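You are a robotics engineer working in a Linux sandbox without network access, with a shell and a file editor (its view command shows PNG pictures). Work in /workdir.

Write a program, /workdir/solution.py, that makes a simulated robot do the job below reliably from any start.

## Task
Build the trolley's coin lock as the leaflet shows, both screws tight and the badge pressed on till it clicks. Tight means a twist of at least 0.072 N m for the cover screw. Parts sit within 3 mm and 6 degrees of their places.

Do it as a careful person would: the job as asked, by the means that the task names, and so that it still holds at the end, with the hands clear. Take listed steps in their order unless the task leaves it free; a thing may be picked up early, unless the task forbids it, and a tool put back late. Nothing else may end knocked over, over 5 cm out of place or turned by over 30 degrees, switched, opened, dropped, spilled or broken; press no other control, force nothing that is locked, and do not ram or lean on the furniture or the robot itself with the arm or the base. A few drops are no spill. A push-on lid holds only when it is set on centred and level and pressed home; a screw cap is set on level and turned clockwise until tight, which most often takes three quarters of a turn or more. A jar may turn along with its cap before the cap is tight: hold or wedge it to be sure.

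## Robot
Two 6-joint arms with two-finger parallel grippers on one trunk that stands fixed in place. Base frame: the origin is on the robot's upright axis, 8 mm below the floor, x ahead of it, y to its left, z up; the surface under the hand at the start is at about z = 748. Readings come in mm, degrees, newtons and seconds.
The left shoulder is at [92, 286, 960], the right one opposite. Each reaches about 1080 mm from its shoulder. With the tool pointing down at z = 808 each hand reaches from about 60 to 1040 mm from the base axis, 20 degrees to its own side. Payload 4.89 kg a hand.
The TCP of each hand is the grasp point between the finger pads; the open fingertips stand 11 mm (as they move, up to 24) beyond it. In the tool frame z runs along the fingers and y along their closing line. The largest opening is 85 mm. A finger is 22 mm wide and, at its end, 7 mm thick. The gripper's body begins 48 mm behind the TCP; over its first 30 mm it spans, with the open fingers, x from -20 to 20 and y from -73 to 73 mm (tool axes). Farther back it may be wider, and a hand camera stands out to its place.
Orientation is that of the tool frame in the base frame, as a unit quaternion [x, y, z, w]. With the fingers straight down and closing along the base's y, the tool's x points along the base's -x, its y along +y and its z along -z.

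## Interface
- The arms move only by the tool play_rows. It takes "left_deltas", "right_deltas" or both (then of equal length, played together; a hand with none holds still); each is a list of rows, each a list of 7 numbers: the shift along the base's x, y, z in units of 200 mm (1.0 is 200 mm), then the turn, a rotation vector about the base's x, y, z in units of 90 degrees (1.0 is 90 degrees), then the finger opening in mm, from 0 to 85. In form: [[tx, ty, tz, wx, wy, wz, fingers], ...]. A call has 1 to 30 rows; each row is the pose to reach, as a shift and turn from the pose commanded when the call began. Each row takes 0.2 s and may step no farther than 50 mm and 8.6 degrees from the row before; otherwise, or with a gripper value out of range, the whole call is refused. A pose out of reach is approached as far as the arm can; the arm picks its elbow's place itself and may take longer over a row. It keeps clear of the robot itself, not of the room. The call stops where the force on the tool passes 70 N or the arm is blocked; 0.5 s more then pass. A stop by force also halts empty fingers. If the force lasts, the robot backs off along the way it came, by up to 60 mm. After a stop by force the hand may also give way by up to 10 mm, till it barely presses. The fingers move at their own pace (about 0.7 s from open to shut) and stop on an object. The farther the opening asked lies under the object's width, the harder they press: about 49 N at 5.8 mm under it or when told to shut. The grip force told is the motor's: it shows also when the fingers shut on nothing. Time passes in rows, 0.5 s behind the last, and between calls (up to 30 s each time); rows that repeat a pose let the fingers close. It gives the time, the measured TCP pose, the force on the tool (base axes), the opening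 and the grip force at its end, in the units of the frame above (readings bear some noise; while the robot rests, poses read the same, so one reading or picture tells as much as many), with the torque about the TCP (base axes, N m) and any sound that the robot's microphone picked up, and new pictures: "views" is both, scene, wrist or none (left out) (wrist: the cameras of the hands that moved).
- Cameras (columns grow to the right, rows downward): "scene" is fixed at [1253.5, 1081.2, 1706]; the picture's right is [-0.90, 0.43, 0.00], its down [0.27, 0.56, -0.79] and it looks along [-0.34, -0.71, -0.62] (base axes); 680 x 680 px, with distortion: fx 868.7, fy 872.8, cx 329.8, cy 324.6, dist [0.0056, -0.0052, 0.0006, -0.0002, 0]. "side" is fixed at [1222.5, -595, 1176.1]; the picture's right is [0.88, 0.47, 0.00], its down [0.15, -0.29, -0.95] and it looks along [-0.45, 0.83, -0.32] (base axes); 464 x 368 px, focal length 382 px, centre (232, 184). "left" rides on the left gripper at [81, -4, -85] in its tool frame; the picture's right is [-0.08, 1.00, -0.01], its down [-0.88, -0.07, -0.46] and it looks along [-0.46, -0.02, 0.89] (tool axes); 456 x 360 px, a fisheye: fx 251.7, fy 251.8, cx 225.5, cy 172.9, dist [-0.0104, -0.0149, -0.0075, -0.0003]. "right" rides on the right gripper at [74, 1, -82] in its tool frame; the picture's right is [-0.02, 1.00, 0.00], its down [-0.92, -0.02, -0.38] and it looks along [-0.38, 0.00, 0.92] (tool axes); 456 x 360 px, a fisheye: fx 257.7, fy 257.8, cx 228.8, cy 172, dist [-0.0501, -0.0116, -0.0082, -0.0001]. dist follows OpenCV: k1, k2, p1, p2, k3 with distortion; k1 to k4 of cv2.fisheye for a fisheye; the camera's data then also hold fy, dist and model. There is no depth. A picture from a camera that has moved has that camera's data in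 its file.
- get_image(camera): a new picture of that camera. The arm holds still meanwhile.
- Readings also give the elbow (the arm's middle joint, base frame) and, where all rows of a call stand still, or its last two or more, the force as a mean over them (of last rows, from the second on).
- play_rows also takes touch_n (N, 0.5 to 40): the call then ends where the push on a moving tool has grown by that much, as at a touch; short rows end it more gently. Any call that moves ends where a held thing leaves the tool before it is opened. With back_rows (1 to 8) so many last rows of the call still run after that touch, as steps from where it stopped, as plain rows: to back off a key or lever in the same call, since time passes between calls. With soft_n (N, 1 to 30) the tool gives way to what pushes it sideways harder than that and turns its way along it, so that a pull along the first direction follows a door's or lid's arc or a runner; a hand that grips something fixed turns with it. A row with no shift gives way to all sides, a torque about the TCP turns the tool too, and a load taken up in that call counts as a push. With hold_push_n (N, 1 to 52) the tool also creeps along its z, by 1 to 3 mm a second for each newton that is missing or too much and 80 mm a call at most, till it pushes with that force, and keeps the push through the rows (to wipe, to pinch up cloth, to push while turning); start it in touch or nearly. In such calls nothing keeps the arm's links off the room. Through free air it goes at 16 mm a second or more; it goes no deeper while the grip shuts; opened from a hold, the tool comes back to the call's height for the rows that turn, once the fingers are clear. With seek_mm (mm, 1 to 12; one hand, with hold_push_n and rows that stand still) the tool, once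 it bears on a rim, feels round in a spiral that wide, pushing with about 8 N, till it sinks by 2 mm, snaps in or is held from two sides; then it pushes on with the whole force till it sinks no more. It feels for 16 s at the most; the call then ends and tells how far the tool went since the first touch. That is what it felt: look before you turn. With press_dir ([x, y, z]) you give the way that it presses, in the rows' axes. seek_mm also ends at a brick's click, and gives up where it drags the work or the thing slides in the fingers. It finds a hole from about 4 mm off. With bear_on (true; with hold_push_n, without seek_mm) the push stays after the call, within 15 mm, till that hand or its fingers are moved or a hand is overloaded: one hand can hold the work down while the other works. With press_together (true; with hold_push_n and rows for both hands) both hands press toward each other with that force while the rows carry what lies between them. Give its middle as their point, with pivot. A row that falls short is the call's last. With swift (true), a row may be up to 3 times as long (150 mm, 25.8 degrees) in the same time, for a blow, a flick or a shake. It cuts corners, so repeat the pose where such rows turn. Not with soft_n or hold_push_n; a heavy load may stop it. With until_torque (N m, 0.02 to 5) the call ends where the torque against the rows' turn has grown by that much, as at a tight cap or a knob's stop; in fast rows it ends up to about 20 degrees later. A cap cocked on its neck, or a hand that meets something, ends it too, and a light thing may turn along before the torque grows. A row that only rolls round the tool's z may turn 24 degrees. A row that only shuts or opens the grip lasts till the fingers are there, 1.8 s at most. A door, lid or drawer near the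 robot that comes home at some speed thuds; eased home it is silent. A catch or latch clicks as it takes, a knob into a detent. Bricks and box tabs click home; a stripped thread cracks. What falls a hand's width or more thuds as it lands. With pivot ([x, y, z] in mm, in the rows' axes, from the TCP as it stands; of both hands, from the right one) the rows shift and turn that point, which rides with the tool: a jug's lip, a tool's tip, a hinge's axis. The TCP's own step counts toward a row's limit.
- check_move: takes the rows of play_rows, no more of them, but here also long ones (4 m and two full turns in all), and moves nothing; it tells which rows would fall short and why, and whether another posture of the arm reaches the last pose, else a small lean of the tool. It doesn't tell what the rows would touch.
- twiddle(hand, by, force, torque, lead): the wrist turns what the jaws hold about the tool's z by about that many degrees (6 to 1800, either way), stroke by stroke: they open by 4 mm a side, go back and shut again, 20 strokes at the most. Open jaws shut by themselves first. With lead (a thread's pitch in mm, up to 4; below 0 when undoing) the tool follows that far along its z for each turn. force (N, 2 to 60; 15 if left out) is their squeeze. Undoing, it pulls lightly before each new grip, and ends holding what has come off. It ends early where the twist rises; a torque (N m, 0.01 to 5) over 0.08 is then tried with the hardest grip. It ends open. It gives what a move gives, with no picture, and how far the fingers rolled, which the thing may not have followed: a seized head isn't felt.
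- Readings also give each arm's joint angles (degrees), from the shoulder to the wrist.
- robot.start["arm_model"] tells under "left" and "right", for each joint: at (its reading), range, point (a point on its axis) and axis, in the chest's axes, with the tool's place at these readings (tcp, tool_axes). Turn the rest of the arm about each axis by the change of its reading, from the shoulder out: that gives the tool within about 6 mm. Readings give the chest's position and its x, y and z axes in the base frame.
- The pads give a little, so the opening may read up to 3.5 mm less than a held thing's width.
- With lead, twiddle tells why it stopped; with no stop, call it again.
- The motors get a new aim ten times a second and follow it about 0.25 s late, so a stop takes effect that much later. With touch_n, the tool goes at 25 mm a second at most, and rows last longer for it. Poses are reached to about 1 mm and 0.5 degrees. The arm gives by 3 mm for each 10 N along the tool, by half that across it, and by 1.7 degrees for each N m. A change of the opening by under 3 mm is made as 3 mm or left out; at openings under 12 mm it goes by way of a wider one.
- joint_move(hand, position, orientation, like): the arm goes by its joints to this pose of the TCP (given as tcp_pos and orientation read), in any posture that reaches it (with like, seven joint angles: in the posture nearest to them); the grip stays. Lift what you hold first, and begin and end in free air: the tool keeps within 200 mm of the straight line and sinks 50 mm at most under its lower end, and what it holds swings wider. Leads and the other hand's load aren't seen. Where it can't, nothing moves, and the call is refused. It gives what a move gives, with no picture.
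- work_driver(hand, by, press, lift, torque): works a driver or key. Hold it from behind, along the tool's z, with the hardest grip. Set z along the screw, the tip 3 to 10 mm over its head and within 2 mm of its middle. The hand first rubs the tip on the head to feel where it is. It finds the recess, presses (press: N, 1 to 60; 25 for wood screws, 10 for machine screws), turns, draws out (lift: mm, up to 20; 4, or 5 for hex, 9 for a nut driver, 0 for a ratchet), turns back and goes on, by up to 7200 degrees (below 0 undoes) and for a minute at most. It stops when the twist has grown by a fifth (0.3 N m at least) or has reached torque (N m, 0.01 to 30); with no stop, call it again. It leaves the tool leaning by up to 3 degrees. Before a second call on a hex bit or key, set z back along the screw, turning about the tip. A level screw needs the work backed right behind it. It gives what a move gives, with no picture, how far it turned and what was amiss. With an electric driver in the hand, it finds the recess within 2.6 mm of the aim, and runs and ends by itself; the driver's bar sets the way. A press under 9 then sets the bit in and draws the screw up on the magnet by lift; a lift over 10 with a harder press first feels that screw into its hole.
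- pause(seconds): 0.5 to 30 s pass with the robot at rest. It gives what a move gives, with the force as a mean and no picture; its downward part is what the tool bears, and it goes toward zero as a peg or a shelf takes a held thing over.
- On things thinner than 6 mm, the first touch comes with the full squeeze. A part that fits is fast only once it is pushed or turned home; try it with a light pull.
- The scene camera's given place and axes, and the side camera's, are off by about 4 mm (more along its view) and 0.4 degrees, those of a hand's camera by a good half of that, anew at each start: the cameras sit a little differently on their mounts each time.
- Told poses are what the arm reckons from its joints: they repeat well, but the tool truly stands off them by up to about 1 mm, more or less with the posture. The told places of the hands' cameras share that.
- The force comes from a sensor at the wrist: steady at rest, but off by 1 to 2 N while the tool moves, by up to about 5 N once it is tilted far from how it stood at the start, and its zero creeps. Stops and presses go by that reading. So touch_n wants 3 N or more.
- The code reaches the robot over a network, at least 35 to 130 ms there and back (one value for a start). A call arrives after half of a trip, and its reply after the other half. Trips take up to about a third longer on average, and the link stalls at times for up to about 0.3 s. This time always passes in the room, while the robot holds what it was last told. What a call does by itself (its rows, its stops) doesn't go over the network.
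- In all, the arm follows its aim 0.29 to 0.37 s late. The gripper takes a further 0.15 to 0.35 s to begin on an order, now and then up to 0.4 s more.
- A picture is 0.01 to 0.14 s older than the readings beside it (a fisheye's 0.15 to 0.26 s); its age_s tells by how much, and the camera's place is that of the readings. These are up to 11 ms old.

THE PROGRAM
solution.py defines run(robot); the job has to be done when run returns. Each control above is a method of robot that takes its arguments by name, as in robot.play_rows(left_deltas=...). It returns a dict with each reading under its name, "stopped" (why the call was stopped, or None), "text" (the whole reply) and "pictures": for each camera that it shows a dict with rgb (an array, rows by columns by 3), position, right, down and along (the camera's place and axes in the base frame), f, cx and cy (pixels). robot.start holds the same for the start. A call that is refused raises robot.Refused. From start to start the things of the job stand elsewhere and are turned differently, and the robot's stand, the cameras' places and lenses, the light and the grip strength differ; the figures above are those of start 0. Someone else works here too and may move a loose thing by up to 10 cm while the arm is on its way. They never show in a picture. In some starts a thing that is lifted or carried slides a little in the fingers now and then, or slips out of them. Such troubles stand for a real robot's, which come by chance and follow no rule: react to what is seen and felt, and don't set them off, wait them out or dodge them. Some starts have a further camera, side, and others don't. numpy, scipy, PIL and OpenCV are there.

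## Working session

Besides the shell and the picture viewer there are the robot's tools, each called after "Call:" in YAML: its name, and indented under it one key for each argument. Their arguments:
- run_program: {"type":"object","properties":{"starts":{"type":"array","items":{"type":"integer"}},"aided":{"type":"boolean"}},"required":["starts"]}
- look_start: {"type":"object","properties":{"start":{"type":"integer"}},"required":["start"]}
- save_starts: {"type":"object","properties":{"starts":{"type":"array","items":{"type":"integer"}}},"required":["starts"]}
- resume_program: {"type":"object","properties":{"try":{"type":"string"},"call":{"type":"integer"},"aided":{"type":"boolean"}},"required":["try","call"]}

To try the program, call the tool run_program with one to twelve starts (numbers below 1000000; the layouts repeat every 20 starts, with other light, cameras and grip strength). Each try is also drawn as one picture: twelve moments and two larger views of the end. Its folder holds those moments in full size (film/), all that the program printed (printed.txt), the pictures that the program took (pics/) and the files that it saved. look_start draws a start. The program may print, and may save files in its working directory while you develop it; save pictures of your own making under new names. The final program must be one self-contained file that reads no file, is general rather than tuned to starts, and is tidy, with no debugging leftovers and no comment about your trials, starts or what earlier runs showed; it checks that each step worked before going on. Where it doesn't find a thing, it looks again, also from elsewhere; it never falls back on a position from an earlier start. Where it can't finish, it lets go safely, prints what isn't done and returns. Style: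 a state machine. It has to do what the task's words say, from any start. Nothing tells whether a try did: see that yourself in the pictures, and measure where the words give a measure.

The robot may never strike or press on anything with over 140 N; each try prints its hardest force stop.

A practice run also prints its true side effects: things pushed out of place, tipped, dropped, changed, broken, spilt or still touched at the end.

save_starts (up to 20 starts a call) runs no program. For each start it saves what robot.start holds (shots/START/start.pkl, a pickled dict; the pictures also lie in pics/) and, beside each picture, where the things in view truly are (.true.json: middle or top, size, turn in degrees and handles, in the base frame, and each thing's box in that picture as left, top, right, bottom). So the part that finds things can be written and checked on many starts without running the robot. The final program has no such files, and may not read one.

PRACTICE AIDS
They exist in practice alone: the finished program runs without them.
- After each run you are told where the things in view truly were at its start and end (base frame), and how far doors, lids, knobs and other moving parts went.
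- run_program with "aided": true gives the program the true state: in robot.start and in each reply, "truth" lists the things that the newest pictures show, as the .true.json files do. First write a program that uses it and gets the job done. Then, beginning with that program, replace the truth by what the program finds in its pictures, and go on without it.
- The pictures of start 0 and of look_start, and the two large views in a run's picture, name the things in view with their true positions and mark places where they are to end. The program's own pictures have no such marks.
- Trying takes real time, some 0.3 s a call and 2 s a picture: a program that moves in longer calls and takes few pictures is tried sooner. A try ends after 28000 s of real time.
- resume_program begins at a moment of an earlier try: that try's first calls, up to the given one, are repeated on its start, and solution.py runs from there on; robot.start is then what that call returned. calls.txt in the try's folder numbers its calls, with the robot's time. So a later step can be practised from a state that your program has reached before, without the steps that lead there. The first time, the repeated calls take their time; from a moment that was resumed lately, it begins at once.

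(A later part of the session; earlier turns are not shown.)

```bash
cd /workdir && cat src/m_job.py
```

```text
# ---------------------------------------------------------------------------
# The job, as a state machine: each state does one thing and returns the next
# ---------------------------------------------------------------------------

MOST_TROUBLES = 10
MOST_PLANS = 30
HARDEST_PUSH = 52
PATCHES = [(-45, 0, 15), (45, 0, 15), (150, 0, 60), *[(x, y, 60) for x in (-10, 150) for y in (-400, -200, 200, 400)]]


class Hopeless(Exception):
    """The job can't be finished."""


def unmoved(before, part):
    """Whether a part is still about at the pose for which a way was planned."""
    change = part.pose @ inverse(before)
    return norm(carry(change, part.middle) - part.middle) < 4 and abs(yaw_of(change)) < 6


def followed(way, before, part):
    """The way, moved along with its part from the pose that it was planned for."""
    start, now = carry(before, way.hold.point), carry(part.pose, way.hold.point)
    return replace(way, start=level(*now, yaw_of(part.pose @ inverse(before))) @ shift(*-start) @ way.start)


class Job:
    """slack are the seats of the screws still to tighten.

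    leads are the spots at which a search has already turned up the part of the present step,
    and jolted tells that something may have knocked against the seated parts.
    """

    def __init__(self, robot):
        self.robot, self.hands = robot, Hands(robot)
        self.slack = [seat for kind, seat in STEPS if kind is COVER_SCREW]
        self.clicked, self.jolted, self.leads = False, False, []
        self.part = self.way = self.goal = None
        self.plans = self.shifts = self.surprises = self.tries = self.troubles = 0

    @property
    def bench(self):
        return self.hands.bench

    @property
    def steps(self):
        """The steps whose seats are still empty."""
        parts = self.bench.parts if self.bench else []
        return [(kind, seat) for kind, seat in STEPS if not any(np.array_equal(part.seat, seat) for part in parts)]

    def run(self):
        state = self.survey
        while state:
            try:
                state = state()
            except (Trouble, Hopeless, ValueError, self.robot.Refused) as trouble:
                print(f"Trouble: {trouble}")
                self.troubles, self.jolted = self.troubles + 1, True
                if isinstance(trouble, Slipped):
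                    self.hands.lose_load()
                state = self.give_up if isinstance(trouble, Hopeless) or self.troubles > MOST_TROUBLES else self.go_on

    def survey(self):
        self.hands.survey(self.troubles)
        return self.next_step

    def next_step(self):
        self.part, self.leads = None, []
        self.plans = self.shifts = self.surprises = self.troubles = 0
        for arm in self.hands.arms:
            arm.linkage.shunned.clear()
        return self.go_on

    def go_on(self):
        """Takes the present step up from where it stands."""
        load = self.hands.load
        if self.bench is None:
            return self.survey
        if load is self.bench.driver:
            return self.drive if self.slack else self.stow_driver
        if load:
            return self.seat if self.way.seats else self.set_down
        if self.slack and len(self.bench.seated(COVER_SCREW)) == len(SIDES):
            return self.fetch_driver
        if self.steps:
            return self.plan
        return self.finish if self.clicked else self.press_badge

    def plan(self):
        """Picks the part for this step and a way to bring it on toward its seat."""
        (kind, seat), bench = self.steps[0], self.bench
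        self.plans += 1
        if self.plans > MOST_PLANS:
            raise Hopeless(f"the {kind.name} couldn't be brought to its place")
        arms, goal = self.hands.arms, bench.housing @ seat
        self.part = self.part or min(bench.loose(kind), key=lambda part: Planner(arms, bench, part).effort(goal))
        if not self.part.known:
            return self.seek_part
        if self.jolted and self.part.middle[2] < bench.housing[2, 3] - POCKET_DEPTH and not bench.seated(LOCK_COVER):
            return self.recheck
        self.way = Planner(arms, bench, self.part).best_way(goal, 25 + 10 * self.shifts)
        if self.way is None:
            self.part.known = False
            raise Trouble(f"there is no way to take the {kind.name}")
        return self.approach

    def sighting(self, spot, radius, distance):
        """The likeliest pose of the lost part near a spot, with its merit, which is less where it has been sought in vain."""
        found = [(None, 0)]
        for pose, merit in self.bench.rummage(self.part, self.hands.look_around(spot, radius, distance), spot):
            doubts = sum(norm(lead - carry(pose, self.part.kind.shape.middle)) < 12 for lead in self.leads)
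            found.append((pose, merit - 0.05 * doubts))
        return max(found, key=lambda entry: entry[1])

    def seek_part(self):
        """Looks for a lost part, first where it last was and then ever farther off, and closely at whatever may be it."""
        part, bench, found = self.part, self.bench, []
        patches = [(part.middle, 60), *[(carry(bench.housing, (x, y, 0)), radius) for x, y, radius in PATCHES]]
        for count, (spot, radius) in enumerate(sorted(patches, key=lambda patch: norm(patch[0] - part.middle))):
            pose, merit = self.sighting(np.r_[spot[:2], bench.table], radius, 215)
            if merit > FAINT:
                found.append(self.sighting(carry(pose, part.kind.shape.middle), min(radius, 35), 160))
            if any(merit > max(CONVINCING, 0.6 - 0.05 * count) for _, merit in found):
                break
        part.pose, part.known = best_of(found, part.kind.name), True
        self.leads.append(part.middle)
        return self.plan

    def recheck(self):
        """Looks whether the parts in the open housing still sit; the step of one that doesn't is done anew."""
        hands, bench, steps = self.hands, self.bench, len(self.steps)
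        views = [hands.look_at(carry(bench.housing, spot), 160) for spot in ((5, -20, 5), (-30, 20, 5))]
        bench.measure_housing(views)
        for part in bench.parts:
            if part.seat is not None and max(bench.shown(part, view) for view in views) > 0.6:
                if not bench.sits(part, part.pose, views):
                    part.seat = None
        self.jolted = False
        return self.plan if len(self.steps) == steps else self.next_step

    def approach(self):
        """Looks at the part from above and from the hover, from where it is then taken."""
        hands, bench, part, way = self.hands, self.bench, self.part, self.way
        planned = part.pose
        hands.use(way.arm)
        first = hands.look_at(part.middle, like=way.start @ way.grasp)
        bench.review(first)
        if not (part.known and unmoved(planned, part)):
            return self.reconsider
        if way.drags:
            hands.drag(part, followed(way, planned, part))
            return self.look_again
        second = hands.hover_over(followed(way, planned, part))
        if not (bench.confirm(part, [second]) and bench.confirm(part, [first, second]) and unmoved(planned, part)):
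            return self.reconsider
        self.tries = 0
        hands.take(part, followed(way, planned, part))
        return self.go_on

    def reconsider(self):
        """A part that is time and again not where it was thought may lie on another face, so it is sought anew."""
        self.surprises += 1
        self.part.known &= self.surprises % 3 > 0
        return self.plan

    def set_down(self):
        hands = self.hands
        if strains(hands.arm, self.way.goal @ self.way.grasp, self.way.opening, self.bench.obstacles())[0] == np.inf:
            return self.set_aside
        hands.bring(self.way.goal)
        hands.lower(self.way.goal @ hands.way.grasp, 14)
        hands.release()
        self.part.pose = self.bench.on_table(self.part, self.part.levelled)
        return self.look_again

    def look_again(self):
        """Sees where a shifted part has come to rest."""
        self.shifts += 1
        self.bench.confirm(self.part, [self.hands.look_at(self.part.middle)], CERTAIN)
        return self.plan

    def seat(self):
        hands, bench, kind = self.hands, self.bench, self.part.kind
        in_housing = inverse(bench.housing) @ self.way.goal
        view = hands.bring(self.way.goal)
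        bench.measure_housing([view], crates_for(kind.shape, view.tool @ hands.in_hand, 1))
        seat = self.steps[0][1]
        self.goal = seat @ turn(z=15 * round(yaw_of(in_housing) / 15))
        short = 4 * round((in_housing - seat)[2, 3] / 4) if kind is COVER_SCREW else 0
        goal, hands.arm.sounds = shift(z=short) @ bench.housing @ self.goal, ""
        self.tries += 1
        if self.tries > 2 + kind.threaded or not hands.can_hold_at(goal):
            return self.set_aside
        if kind.threaded:
            hands.thread(goal, kind.entry - short, self.tries - 1)
        else:
            hands.nest(goal)
        hands.release()
        return self.inspect

    def set_aside(self):
        """Finds a spot of the table for a part that has to be gripped anew."""
        ways = Planner(self.hands.arms, self.bench, self.part).set_downs(self.hands.way)
        if not ways:
            raise Hopeless(f"the {self.part.kind.name} can't be put down")
        self.way = ways[0]
        return self.set_down

    def inspect(self):
        """Checks that the part sits in its place; if it doesn't, it is taken again."""
        hands, bench, part = self.hands, self.bench, self.part
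        part.pose = bench.housing @ self.goal
        views = [hands.arm.look(), hands.look_at(part.middle, 160)]
        bench.measure_housing(views)
        if not bench.sits(part, bench.housing @ self.goal, views):
            raise Trouble(f"the {part.kind.name} doesn't sit in its place")
        part.seat = self.steps[0][1]
        if part.kind is LOCK_COVER:
            bench.measure_housing(views)
        return self.next_step

    def fetch_driver(self):
        hands, bench = self.hands, self.bench
        driver, planned = bench.driver, bench.driver.pose
        if not driver.known:
            raise Hopeless("the screwdriver is lost")
        heads = [carry(bench.housing @ seat, SCREW_HEAD) for seat in self.slack]
        way = next(iter(driver_pickings(hands.arms, driver.levelled, heads, bench.obstacles(driver))), None)
        if way is None:
            raise Hopeless("there is no way to bring the screwdriver to the screws")
        hands.use(way.arm)
        first = hands.look_at(carry(driver.pose, way.hold.point), 230 + 20 * self.troubles, like=way.start @ way.grasp)
        views = [first, hands.hover_over(way, DRIVER_LIFT)]
        if not bench.confirm(driver, views):
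            driver.known = True
            driver.pose = find_driver(Sweep(views, planned[:2, 3], 200, 2), bench.table)
            raise Trouble("the screwdriver has been moved")
        hands.take(driver, followed(way, planned, driver))
        hands.measure_load(hands.arm.look())
        bench.socket = upright(hands.taken_at @ hands.in_hand, (0, 0, SCREWDRIVER.entry))
        return self.next_step

    def drive(self):
        """Runs a screw in till the driver's clutch clicks."""
        hands, bench, arm = self.hands, self.bench, self.hands.arm
        head = carry(bench.housing @ self.slack[0], SCREW_HEAD)
        goal = driver_over(arm, hands.way.grasp, head, bench.obstacles())[1]
        view = hands.bring(goal, DRIVER_HOVER)
        bench.measure_housing([view], crates_for(DRIVER, view.tool @ hands.in_hand, 1))
        aside = arm.aim[:3, :2] @ around(2.5, 4)[self.troubles]
        tool = shift(*carry(bench.housing @ self.slack[0], SCREW_HEAD) - head + aside) @ goal @ inverse(hands.in_hand)
        arm.move(shift(z=12) @ tool, step=6)
        if arm.feel(shift(z=6) @ tool):
            arm.move(shift(z=5) @ arm.aim)
        arm.sounds = ""
        stopped = arm.call("work_driver", hand=arm.hand, by=7200, press=10, lift=4, torque=0.3)
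        arm.aim = arm.tool
        depth = tool[2, 3] - arm.tool[2, 3]
        hands.rise()
        if "click" not in arm.sounds or not 1 < depth < 11:
            raise Trouble(f"the screw didn't come tight ({stopped})")
        self.slack.pop(0)
        return self.next_step

    def stow_driver(self):
        hands = self.hands
        hands.bring(self.bench.socket, DRIVER_LIFT)
        hands.thread(self.bench.socket, SCREWDRIVER.entry, self.troubles)
        hands.release()
        return self.next_step

    def press_badge(self):
        """Presses on the badge with the shut fingers, ever harder, till it clicks."""
        hands, arm, badge = self.hands, self.hands.arm, self.bench.seated(COIN_BADGE)[0]
        hands.rise()
        arm.grip(0)
        top = carry(self.bench.housing @ badge.seat, [0, 0, BADGE.high[2] + fingertip(0)])
        tool = level(*top, arm.linkage.stance(arm.aim)[3]) @ DOWN
        hands.go(shift(z=HOVER) @ tool)
        hands.hover = arm.aim[2, 3]
        arm.move(shift(z=8) @ tool, step=12)
        arm.feel(shift(z=-5) @ tool)
        for force in (20, 35, HARDEST_PUSH, HARDEST_PUSH, 55, 58, 61):
            if force <= HARDEST_PUSH:
                arm.rest(10, hold_push_n=force, soft_n=2)
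            else:
                arm.play([shift(z=-np.clip(0.35 * (force - arm.reading("force")[2]), 0, 2)) @ arm.aim] * 3)
                arm.aim = arm.tool
            self.clicked = "snap" in arm.sounds or "click" in arm.sounds
            if self.clicked:
                break
        arm.ease()
        if not self.clicked:
            raise Trouble("the badge didn't click")
        return self.finish

    def give_up(self):
        """Puts back what is held, and says what is left to do."""
        hands = self.hands
        with contextlib.suppress(Trouble, ValueError, self.robot.Refused):
            if hands.load:
                spot = hands.taken_at @ hands.in_hand
                hands.bring(spot, DRIVER_LIFT if hands.load is self.bench.driver else HOVER)
                hands.lower(hands.taken_at, hands.hover - hands.taken_at[2, 3])
                hands.release()
        undone = [f"seat the {kind.name}" for kind, _ in self.steps] + ["tighten a cover screw"] * len(self.slack)
        print("Not done:", ", ".join(undone + ["press the badge on"]))
        return self.finish

    def finish(self):
        """Takes the hand clear of the work."""
        with contextlib.suppress(Trouble, ValueError, self.robot.Refused):
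            if self.bench:
                self.hands.park()


def run(robot):
    Job(robot).run()
```

```bash
cd /workdir && cat src/k_hands.py src/j_bench.py
```

```text
# ---------------------------------------------------------------------------
# The two arms at the bench: one works while the other waits aside
# ---------------------------------------------------------------------------

PARKING = (480, 430, 1150, 0, 0, 0)
SURVEY = [((560, 380, 1150, 0, 0, 0), 85), ((700, 330, 1110, 0, 0, 0), 50), ((700, 120, 1110, 0, 0, 0), 20),
          ((780, 60, 1110, 120, 0, -8), 85), ((800, 150, 1110, 135, 0, -20), 85), ((820, 330, 1110, 150, 0, -20), 85),
          (PARKING, 85)]
HEADROOM = 38.0
ON_THE_RIM = 2.5


def own_side(arm, stance):
    """The tool pose for a stance that is given for the left arm."""
    return tool_poses(np.multiply(stance, (1, arm.side, 1, arm.side, arm.side, 1)))[0]


class Hands:
    """arm is the working one; it holds the part load, taken in some way, at the pose in_hand in its tool's frame."""

    def __init__(self, robot):
        readings = dict(robot.start)
        self.arms = [Arm(robot, hand, readings) for hand in ("left", "right")]
        self.arm, self.bench = self.arms[0], None
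        self.load = self.in_hand = self.way = self.taken_at = self.hover = None

    def survey(self, attempt):
        """Looks over the table with both hands, sets their cameras right, and finds the things."""
        views, aside = {arm: [] for arm in self.arms}, shift(*-around(35, 60)[attempt])
        for arm in self.arms:
            arm.move(shift(z=max(0, PARKING[2] - arm.aim[2, 3])) @ arm.aim)
            arm.move(own_side(arm, PARKING))
        for arm in self.arms:
            for stance, arm.opening in SURVEY:
                arm.move(aside @ own_side(arm, stance))
                views[arm].append(arm.look())
            arm.correct(best_of([camera_shift(views[arm][:3])], "pair of finger pads"), views[arm])
        all_views = sum(views.values(), [])
        housing = find_housing(all_views)
        for arm in self.arms:
            turns = [camera_turn(HOUSING, housing, views[arm], guess) for guess in around(0.4)]
            arm.correct(arm.correction @ best_of(turns, "housing"), views[arm])
        self.bench = Bench(housing, all_views)
        self.bench.measure_housing([self.look_at(housing[:3, 3])])

    def use(self, arm):
        if arm is not self.arm:
            self.park()
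            self.arm = arm

    def park(self):
        self.go(own_side(self.arm, PARKING))

    def balls(self):
        """Balls that cover the working gripper and its load."""
        balls = [self.arm.balls()]
        if self.load:
            points = self.load.kind.shape.points
            balls.append(np.insert(carry(self.in_hand, points[::1 + len(points) // 60]), 3, 2.0, 1))
        return np.concatenate(balls)

    def rise(self):
        """Goes straight back up to the height from which the tool last went down among the things."""
        if self.hover is not None:
            self.arm.move(shift(z=self.hover - self.arm.aim[2, 3]) @ self.arm.aim, step=12)
        self.hover = None

    def go(self, pose):
        self.rise()
        route = find_route(self.arm.linkage, self.arm.aim, pose, self.balls(), self.bench.obstacles(headroom=HEADROOM))
        if route is None:
            self.arm.linkage.shunned.append(pose)
            raise Trouble(f"the {self.arm.hand} arm has no clear route")
        self.arm.follow(route)

    def hover_over(self, way, height=HOVER):
        """Goes over the start of a way with the fingers opened for it. Returns the view from there."""
        arm = self.arm
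        if clearances(arm.linkage, arm.aim, arm.balls(way.opening), self.bench.obstacles())[0] > 2:
            arm.grip(way.opening)
        self.go(shift(z=height) @ way.start @ way.grasp)
        if way.opening != arm.opening:
            arm.grip(way.opening)
        return arm.look()

    def viewpoint(self, target, distance=185.0, like=None):
        arm = self.arm
        return find_viewpoint(arm.linkage, arm.mount[:3, 3], target, distance, arm.aim if like is None else like,
                              self.balls(), self.bench.obstacles(headroom=HEADROOM), self.bench.rig())

    def look_at(self, target, distance=185.0, like=None):
        pose = self.viewpoint(target, distance, like)
        if pose is None:
            raise Trouble(f"the {self.arm.hand} camera can't get near enough")
        self.go(pose)
        return self.arm.look()

    def look_around(self, spot, radius, distance):
        """Views of a spot from three sides, by the nearer arm."""
        self.use(min(self.arms, key=lambda arm: norm(arm.linkage.base - spot) - 100 * (arm is self.arm)))
        targets = [spot + [x, y, 0] for x, y in disc(0, 0, -2 * radius, 3)]
        return [self.look_at(target, distance) for target in targets if self.viewpoint(target, distance) is not None]

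    def take(self, part, way):
        """Goes down from the hover over a part, grips it and lifts it."""
        arm, tool, self.hover = self.arm, way.start @ way.grasp, self.arm.aim[2, 3]
        arm.move(shift(z=self.hover - tool[2, 3] - 8) @ tool)
        if not arm.feel(shift(z=5) @ tool, 7, step=4):
            arm.feel(shift(z=-2 * part.tipped) @ tool, 5)
        if arm.tool[2, 3] - tool[2, 3] < 3:
            arm.grip(way.hold.width - way.hold.squeeze)
        if not max(1.2, way.hold.width - 5) < arm.width < way.opening - PICK_PLAY + 2.5 or arm.reading("finger_force") < 5:
            arm.grip(way.opening)
            if part.kind is not SCREWDRIVER:
                part.known = False
                arm.linkage.shunned.append(tool)
            raise Trouble(f"the {part.kind.name} wasn't gripped")
        x, _, z = (inverse(tool) @ arm.tool)[:3, 3]
        self.way = replace(way, grasp=way.grasp @ shift(x, 0, z))
        self.load, self.in_hand, self.taken_at, part.known = part, inverse(self.way.grasp), arm.tool, False
        self.rise()

    def drag(self, part, way):
        """Reaches in over a part from the way's goal, bears lightly on its top and draws it out."""
        arm, start, end = self.arm, way.start @ way.grasp, way.goal @ way.grasp
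        self.hover_over(replace(way, start=way.goal))
        self.hover = arm.aim[2, 3]
        arm.move(shift(z=DRAG_HOVER) @ end, step=12)
        arm.feel(shift(z=DRAG_HOVER) @ start, 7, step=4)
        arm.feel(shift(z=-DRAG_HOVER) @ start)
        pull = (end - arm.aim)[:2, 3]
        arm.play([shift(*pull * min(k / 24, 1)) @ arm.aim for k in range(1, 27)], hold_push_n=4, press_dir=[0, 0, -1])
        part.pose = way.goal
        self.rise()

    def measure_load(self, view):
        """Finds how far the load has sunk or turned between the fingers."""
        kind, point = self.load.kind, self.way.hold.point
        frame = level(*view.tool[:3, 3], math.degrees(math.atan2(-view.tool[0, 1], view.tool[1, 1])))
        gripped = inverse(frame) @ view.tool @ inverse(self.way.grasp)
        swing = min(6, 150 / kind.shape.radius)
        moves = [(0, 0, -sink, 0, pitch, 0) for sink in (0, 2.5, 5) for pitch in (0, -swing, swing)]
        moves += [(0, 0, 0, side * kind.sway, 0, side * swing) for side in SIDES]
        shows = np.less(kind.blur, UNSEEN)
        guesses = [nudged(gripped, move, point) for move in np.unique(np.array(moves) * shows, axis=0)]
        spread = np.where(shows, (0.15, 0.15, 2, max(0.3, kind.sway), swing / 3, swing / 3), 0.1)
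        pose, support = best_fit(kind.shape, guesses, [view.within(frame)], spread, pivot=point)
        if support > CONVINCING:
            change = np.r_[carry(pose, point) - carry(gripped, point), rotation_of(pose @ inverse(gripped))]
            self.in_hand = inverse(view.tool) @ frame @ nudged(gripped, change * (np.abs(change) > kind.blur), point)

    def bring(self, goal, height=HOVER):
        """Carries the load to a height over a goal, and looks how it hangs. Returns that view."""
        self.go(shift(z=height) @ goal @ self.way.grasp)
        self.hover = self.arm.aim[2, 3]
        view = self.arm.look()
        self.measure_load(view)
        return view

    def can_hold_at(self, goal):
        """Whether the load, as it hangs now, can be held at a goal."""
        tool, crates = goal @ inverse(self.in_hand), self.bench.obstacles()
        return (norm(rotation_of(self.in_hand @ self.way.grasp)) < 20
                and clearances(self.arm.linkage, tool, self.arm.balls(), crates)[0] > -4)

    def lower(self, tool, start):
        """Lowers the tool toward a pose from a height over it, till it touches. Returns how far it stays above."""
        self.arm.move(shift(z=start) @ tool, step=12)
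        self.arm.feel(shift(z=-2) @ tool)
        return self.arm.tool[2, 3] - tool[2, 3]

    def nest(self, goal):
        """Lowers the load into a pocket, feeling round for it where it lands on the rim."""
        kind = self.load.kind
        if self.lower(goal @ inverse(self.in_hand), kind.entry + 7) > ON_THE_RIM:
            felt = self.arm.rest(3, hold_push_n=10, seek_mm=3)
            self.arm.ease()
            if not felt and (self.arm.tool @ self.in_hand - goal)[2, 3] > ON_THE_RIM:
                raise Trouble(f"the {kind.name} didn't go in")

    def thread(self, goal, entry, attempt):
        """Lowers the load onto a pin or into a hole that begins at some height; where it misses, it tries round about."""
        tool, radius = goal @ inverse(self.in_hand), 1.2 + attempt % 3
        for offset in [(0, 0), *disc(0, 0, 2 * radius, round(4 * radius))]:
            if self.lower(shift(*tool[:2, :2] @ offset) @ tool, entry + 7) < max(4.5, entry / 3):
                return
            self.arm.move(shift(z=4) @ self.arm.aim)
        raise Trouble(f"the {self.load.kind.name} didn't go in")

    def release(self):
        part, arm = self.load, self.arm
        part.pose, part.known, self.load = arm.tool @ self.in_hand, True, None
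        width = max(self.way.hold.width, arm.width - 1)
        arm.grip(max(width + RELEASE_PLAY, LEAST_OPENING) if part.kind is not SCREWDRIVER else self.way.opening)
        self.rise()

    def lose_load(self):
        """Notes that the load has slipped out where the tool is now."""
        if self.load:
            self.load.pose, self.load = self.arm.tool @ self.in_hand, None
# ---------------------------------------------------------------------------
# What is known of the table and the things on it
# ---------------------------------------------------------------------------

FAINT, CONVINCING, CLEAR, CERTAIN = 0.25, 0.4, 0.5, 0.6
SEAT_SHIFT, SEAT_TURN = 2.6, 4.5
FACING = (-45, 45)
LEVEL = (3, 3, 3, 0.01, 0.01, 3)
FALLEN = (3, 3, 0.3, 1, 1, 5)
PERCHED = (3, 3, 4, 8, 8, 5)
WORK_AREA = (330, 480)
STRIP_HOLES = [(kind, shift(0, 45 * k, 3)) for k, kind in enumerate([COVER_SCREW, COVER_SCREW, PAWL_BUFFER, PAWL_BUFFER])]


@dataclass(eq=False)
class Part:
    """pose is where the part was last seen, and seat its place in the housing once it is built in."""

    kind: Kind
    pose: np.ndarray
    known: bool = False
    seat: np.ndarray = None

    @property
    def middle(self):
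        return carry(self.pose, self.kind.shape.middle)

    @property
    def rest(self):
        return min(self.kind.rests, key=lambda rest: tilt_of(self.pose @ inverse(rest)))

    @property
    def tipped(self):
        return tilt_of(self.rest) > 0

    @property
    def levelled(self):
        """The pose without a slant that the part may have, kept in place where it is held."""
        return upright(self.pose @ inverse(self.rest), carry(self.rest, self.kind.holds[0].point)) @ self.rest

    @property
    def yaw_spread(self):
        return 0.001 if self.kind.turns == ANY_WAY and not self.tipped else 5


def best_of(found, name):
    pose, merit = max(found, key=lambda entry: entry[1], default=(None, 0))
    if merit < CONVINCING:
        raise Trouble(f"the {name} wasn't found")
    return pose


def find_housing(views):
    sweep = Sweep(views, (780, 100), WORK_AREA, 2.5)
    return best_of([entry for z in (780, 795, 810, 825) for entry in sweep.find(HOUSING, shift(z=z), FACING, LEVEL, 2)],
                   "housing")


def find_driver(sweep, table):
    return best_of(sweep.find(DRIVER, shift(z=table + 6), FACING), "screwdriver")


def find_carton(views, spot):
    """A crate round the carton that stands on the table near a spot, in a list; empty if none shows."""
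    sweep = Sweep(nearest_views(views, spot + np.insert(around(100), 2, 90, 1), count=4), spot, 200, 5)
    found = [(score, top, pose) for top in CARTON_TOPS for height in range(75, 120, 10)
             for pose, score in sweep.guesses(top, shift(z=spot[2] + height), (0, 180), 1)]
    return [crate(pose, top.low - (16, 16, pose[2, 3] - spot[2]), top.high + 16)
            for _, top, pose in sorted(found, key=lambda entry: entry[0])[-1:]]


def agreement(views, points):
    """How well the views agree on the pattern over a grid of points: near 1 where a printed face truly lies there."""
    seen = np.array([ndimage.binary_erosion(view.sees(points), iterations=3) for view in views])
    greys = np.array([tones(view.colours(points))[..., 2] for view in views])
    patterns = (ndimage.gaussian_filter(greys, (0, 1.5, 1.5)) - ndimage.gaussian_filter(greys, (0, 5, 5))) * seen
    own = (patterns**2).sum(0)
    return (patterns.sum(0) ** 2 - own).sum() / (((seen.sum(0) - 1) * own).sum() + 5)


def find_leaflet(views, foot):
    """The leaflet's pose at the middle of its lower edge, and its width; foot is the table under the housing."""
    sweep, rest = Sweep(views, foot[:2, 3] - [200, 0], WORK_AREA, 4), shift(z=foot[2, 3] + 4) @ LEAFLET_SLOPE
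    across = np.arange(-400, 400, 2.0)
    face = np.array([[(x, y, 0) for y in across] for x in range(-250, 0, 4)])
    boards = [fit(shape, guess, views, (6, 6, 0.5, 0.01, 0.01, 3))[0] for shape in map(leaflet_shape, range(370, 490, 12))
              for guess, _ in sweep.guesses(shape, rest, FACING, 2)]
    board = best_of([(pose, agreement(views, carry(pose, face[:, 120:280:2]))) for pose in boards], "leaflet")
    points = carry(board, face)
    paper, shown = 0, 0.1
    for view in views:
        seen, colours = view.sees(points), tones(view.colours(points))
        inner = colours[seen & (np.abs(across) < 130)]
        if len(inner) > 500:
            alike = norm((colours - np.median(inner, 0)) / [0.06, 0.08, 0.3]) < 1
            paper, shown = paper + (seen & alike).sum(0), shown + seen.sum(0)
    gain = np.cumsum(paper / shown - 0.3)
    last = np.argmax(gain - np.minimum.accumulate(gain))
    first = np.argmin(gain[:last + 1])
    return board @ shift(y=(across[first] + across[last]) / 2), max(across[last] - across[first], 380)


class Bench:
    """The fixtures and the parts, as first found in some views from above.

    closer tells by how much the margins round the leaflet and the cartons are cut, so that an arm can reach past.
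    """

    def __init__(self, housing, views):
        self.housing = fit(HOUSING, housing, views, LEVEL)[0]
        sweep = Sweep(views, housing[:2, 3], WORK_AREA, 2.5)
        self.strip = best_of(sweep.find(STRIP, shift(z=self.table), FACING), "strip with the screws")
        self.socket = find_driver(sweep, self.table)
        self.driver = Part(SCREWDRIVER, self.socket, True)
        board, width = find_leaflet(views, self.housing @ shift(z=-FLOOR_HEIGHT))
        block = level(*self.socket[:2, 3], self.table, yaw_of(housing))
        self.leaflet, self.closer = crate(board, (-0.72 * width, -width / 2 - 3, -9), (4, width / 2 + 3, 1)), 0
        self.cartons = [box for side in SIDES
                        for box in find_carton(views, carry(housing, (-245, side * 495, -FLOOR_HEIGHT)))]
        self.furniture = [
            crate(board @ inverse(LEAFLET_SLOPE), (-0.46 * width, -width / 2, -4), (0, width / 2, 0)),
            crate(block, (-36, -54, 0), (36, 138, 70)), crate(block, (-17, 68, 0), (17, 102, 196)),
            *crates_for(STRIP, self.strip)]
        self.parts = [Part(kind, self.strip @ hole, True) for kind, hole in STRIP_HOLES]
        self.parts += [Part(kind, self.housing) for kind in (
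            LOCK_COVER, COIN_DRAWER, COIN_BADGE, GUIDE_PLATE, CHAIN_ANCHOR, LOCKING_SLIDE, LOCK_PAWL, LOCK_PAWL)]
        self.search(views, housing[:2, 3], WORK_AREA)

    @property
    def table(self):
        return self.housing[2, 3] - FLOOR_HEIGHT

    def on_table(self, part, pose):
        """A part's pose, raised or lowered so that it touches the table."""
        return shift(z=self.table - carry(pose, part.kind.shape.corners)[:, 2].min()) @ pose

    def is_perched(self, part):
        """Whether a part lies on or against something, so that it can't be gripped true."""
        height = (part.pose - self.on_table(part, part.pose))[2, 3]
        return part.kind.sway < 1 and (height > 2 or tilt_of(part.pose @ inverse(part.rest)) > 5)

    def loose(self, kind=None):
        return [part for part in self.parts if part.seat is None and kind in (None, part.kind)]

    def seated(self, kind):
        return [part for part in self.parts if part.seat is not None and part.kind is kind]

    def part_crates(self, without=None, margin=0.0):
        return [box for part in [*self.parts, self.driver] if part.known and part is not without
                for box in crates_for(part.kind.shape, part.pose, margin)]

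    def rig(self):
        """Crates round the housing and the piece of the trolley's handle that bears it."""
        return crates_for(HOUSING, self.housing) + [crate(self.housing, *corners) for corners in HANDLE]

    def things(self, without=None):
        into, half = self.leaflet
        leaflet = into, half - np.multiply(self.closer, (1, 1, 0.3))
        return [leaflet, *self.furniture, *self.rig(), *self.part_crates(without)]

    def obstacles(self, without=None, headroom=0.0):
        table = crate(shift(z=self.table), (250, -1200, -100), (1500, 1200, headroom))
        return [*self.things(without), *[(into, half - self.closer) for into, half in self.cartons], table]

    def measure_housing(self, views, blinds=()):
        """Fits the housing, or the cover on it, anew, so that it is known as the looking arm reckons places just now."""
        cover = next(iter(self.seated(LOCK_COVER)), None)
        pose, support = fit(COVER if cover else HOUSING, self.housing, views, (1, 1, 0.3, 0.01, 0.01, 0.2),
                            blinds=[*blinds, *self.part_crates(cover, margin=1)])
        if support > CLEAR:
            for part in self.parts:
                move = shift(*(pose - self.housing)[:3, 3]) if part.seat is None else pose @ inverse(self.housing)
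                part.pose = move @ part.pose
            self.housing = pose

    def refit(self, part, near, views):
        """The pose at which a part shows best near another, and the merit of that."""
        kind, blinds = part.kind, self.things(part)
        yaws = (0,) if 180 in kind.turns or kind.turns == ANY_WAY else (0, 180)
        guesses = [nudged(near, (x, y, 0, 0, 0, yaw), kind.shape.middle) for x, y in around(2.5) for yaw in yaws]
        spread = 3, 3, 0.05, kind.sway, kind.sway, Part(kind, near).yaw_spread
        pose, support = best_fit(kind.shape, guesses, views, spread, blinds)
        return pose, support * (0.7 + 0.3 * likeness(kind.shape, pose, views, blinds))

    def confirm(self, part, views, least=CONVINCING):
        """Fits a part anew near where it was. Tells whether it is still there."""
        pose, merit = self.refit(part, part.pose, views)
        part.known = merit > least
        if part.known:
            part.pose = pose
        return part.known

    def sits(self, part, goal, views):
        """Fits a part that has been let go over its seat. Tells whether it is there and straight."""
        shape, blinds = part.kind.shape, self.things(part)
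        pose, support = fit(shape, goal, views, (1, 1, 0.3, 0.3, 0.3, part.yaw_spread), blinds=blinds)
        if support < CERTAIN:
            moves = [(x, y, z, 0, 0, 0) for x, y in around(3) for z in (0, 4)]
            guesses = [nudged(goal, move) for move in moves + [(0, 0, 0, 0, 0, k * part.yaw_spread) for k in range(-5, 6)]]
            astray = best_fit(shape, guesses, views, (3, 3, 3, 6, 6, part.yaw_spread), blinds)
            if astray[1] > support + 0.12:
                pose, support = astray
        top, off = (*shape.middle[:2], shape.high[2]), inverse(goal) @ pose
        in_place = (norm(carry(off, top) - top) < SEAT_SHIFT and abs(yaw_of(off)) < SEAT_TURN
                    and tilt_of(off) < max(SEAT_TURN, 150 / shape.radius))
        part.known = support > CONVINCING
        part.pose = pose if part.known and not in_place else goal
        return part.known and in_place

    def shown(self, part, view):
        """The share of a part that a view shows."""
        return view.sees(carry(part.pose, part.kind.shape.core), self.things(part)).mean()

    def review(self, view):
        """Checks the loose parts that a view should show, and searches it for those that have gone."""
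        for part in self.loose():
            if part.known and norm(part.middle - view.eye) < 330 and self.shown(part, view) > 0.9:
                if not self.confirm(part, [view]):
                    self.search([view], part.middle, 150)

    def search(self, views, middle, half):
        """Searches a patch of the table for all the parts whose places aren't known, lying as they did."""
        sweep = Sweep(views, middle, half, 1.5 if np.max(half) > 250 else 1.0, self.things())
        for part in self.loose():
            if not part.known:
                sweep.crates = self.things()
                for pose, merit in sweep.find(part.kind.shape, shift(z=self.table) @ part.rest)[:1]:
                    if merit > (FAINT if part.kind.shape.vivid else CONVINCING):
                        part.pose, part.known = pose, True

    def perches(self):
        """The middles of the raised faces on which a falling part may stay."""
        tops = [carry(self.strip, top) for top in ((0, 20, 17), (0, 110, 8))]
        tops += [carry(self.housing, (0, side * 98, z)) for side in SIDES for z in (-56, -11)]
        tops += [carry(part.pose, (0, 0, 24)) for part in self.parts if part.kind is LOCK_COVER and part.known]
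        return tops + [carry(self.housing, (0, 0, z)) for z in (0, 10) if not self.seated(LOCK_COVER)]

    def rummage(self, part, views, middle):
        """Poses with their merits at which a part may have come down near a spot: on any face, also on other things."""
        shape, others = part.kind.shape, self.part_crates(margin=1)
        found = [self.refit(part, self.strip @ hole, views) for kind, hole in STRIP_HOLES if kind is part.kind]
        sweep = Sweep(views, middle, 150, 1.0, self.things())
        for rest in part.kind.rests:
            found += sweep.find(shape, shift(z=self.table) @ rest, spread=FALLEN, count=3)
        for top in self.perches():
            if norm((top - middle)[:2]) < 130:
                sweep = Sweep(views, top, 70, 1.0)
                for rest in part.kind.rests:
                    for pose, merit in sweep.find(shape, shift(z=top[2]) @ rest, spread=PERCHED, count=2):
                        if gaps_to(self.things(), carry(pose, shape.points)[None], 0)[0] < 3:
                            found.append((pose, 0.9 * merit))
        return [(pose, merit * (1 - tilt_of(pose) / 1200)) for pose, merit in found
                if (gaps_to(others, carry(pose, shape.core)[:, None], 0) > 0).mean() > 0.8]

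    def room_for(self, part, poses, heights=(0, 25, 50)):
        """For each pose of a part, how far it is from all that stands beside it or overhangs it."""
        points = np.array([carry(pose, part.kind.shape.points[::9]) for pose in poses])
        return gaps_to(self.things(part) + self.cartons, np.concatenate([points + (0, 0, z) for z in heights], 1), 0)
```

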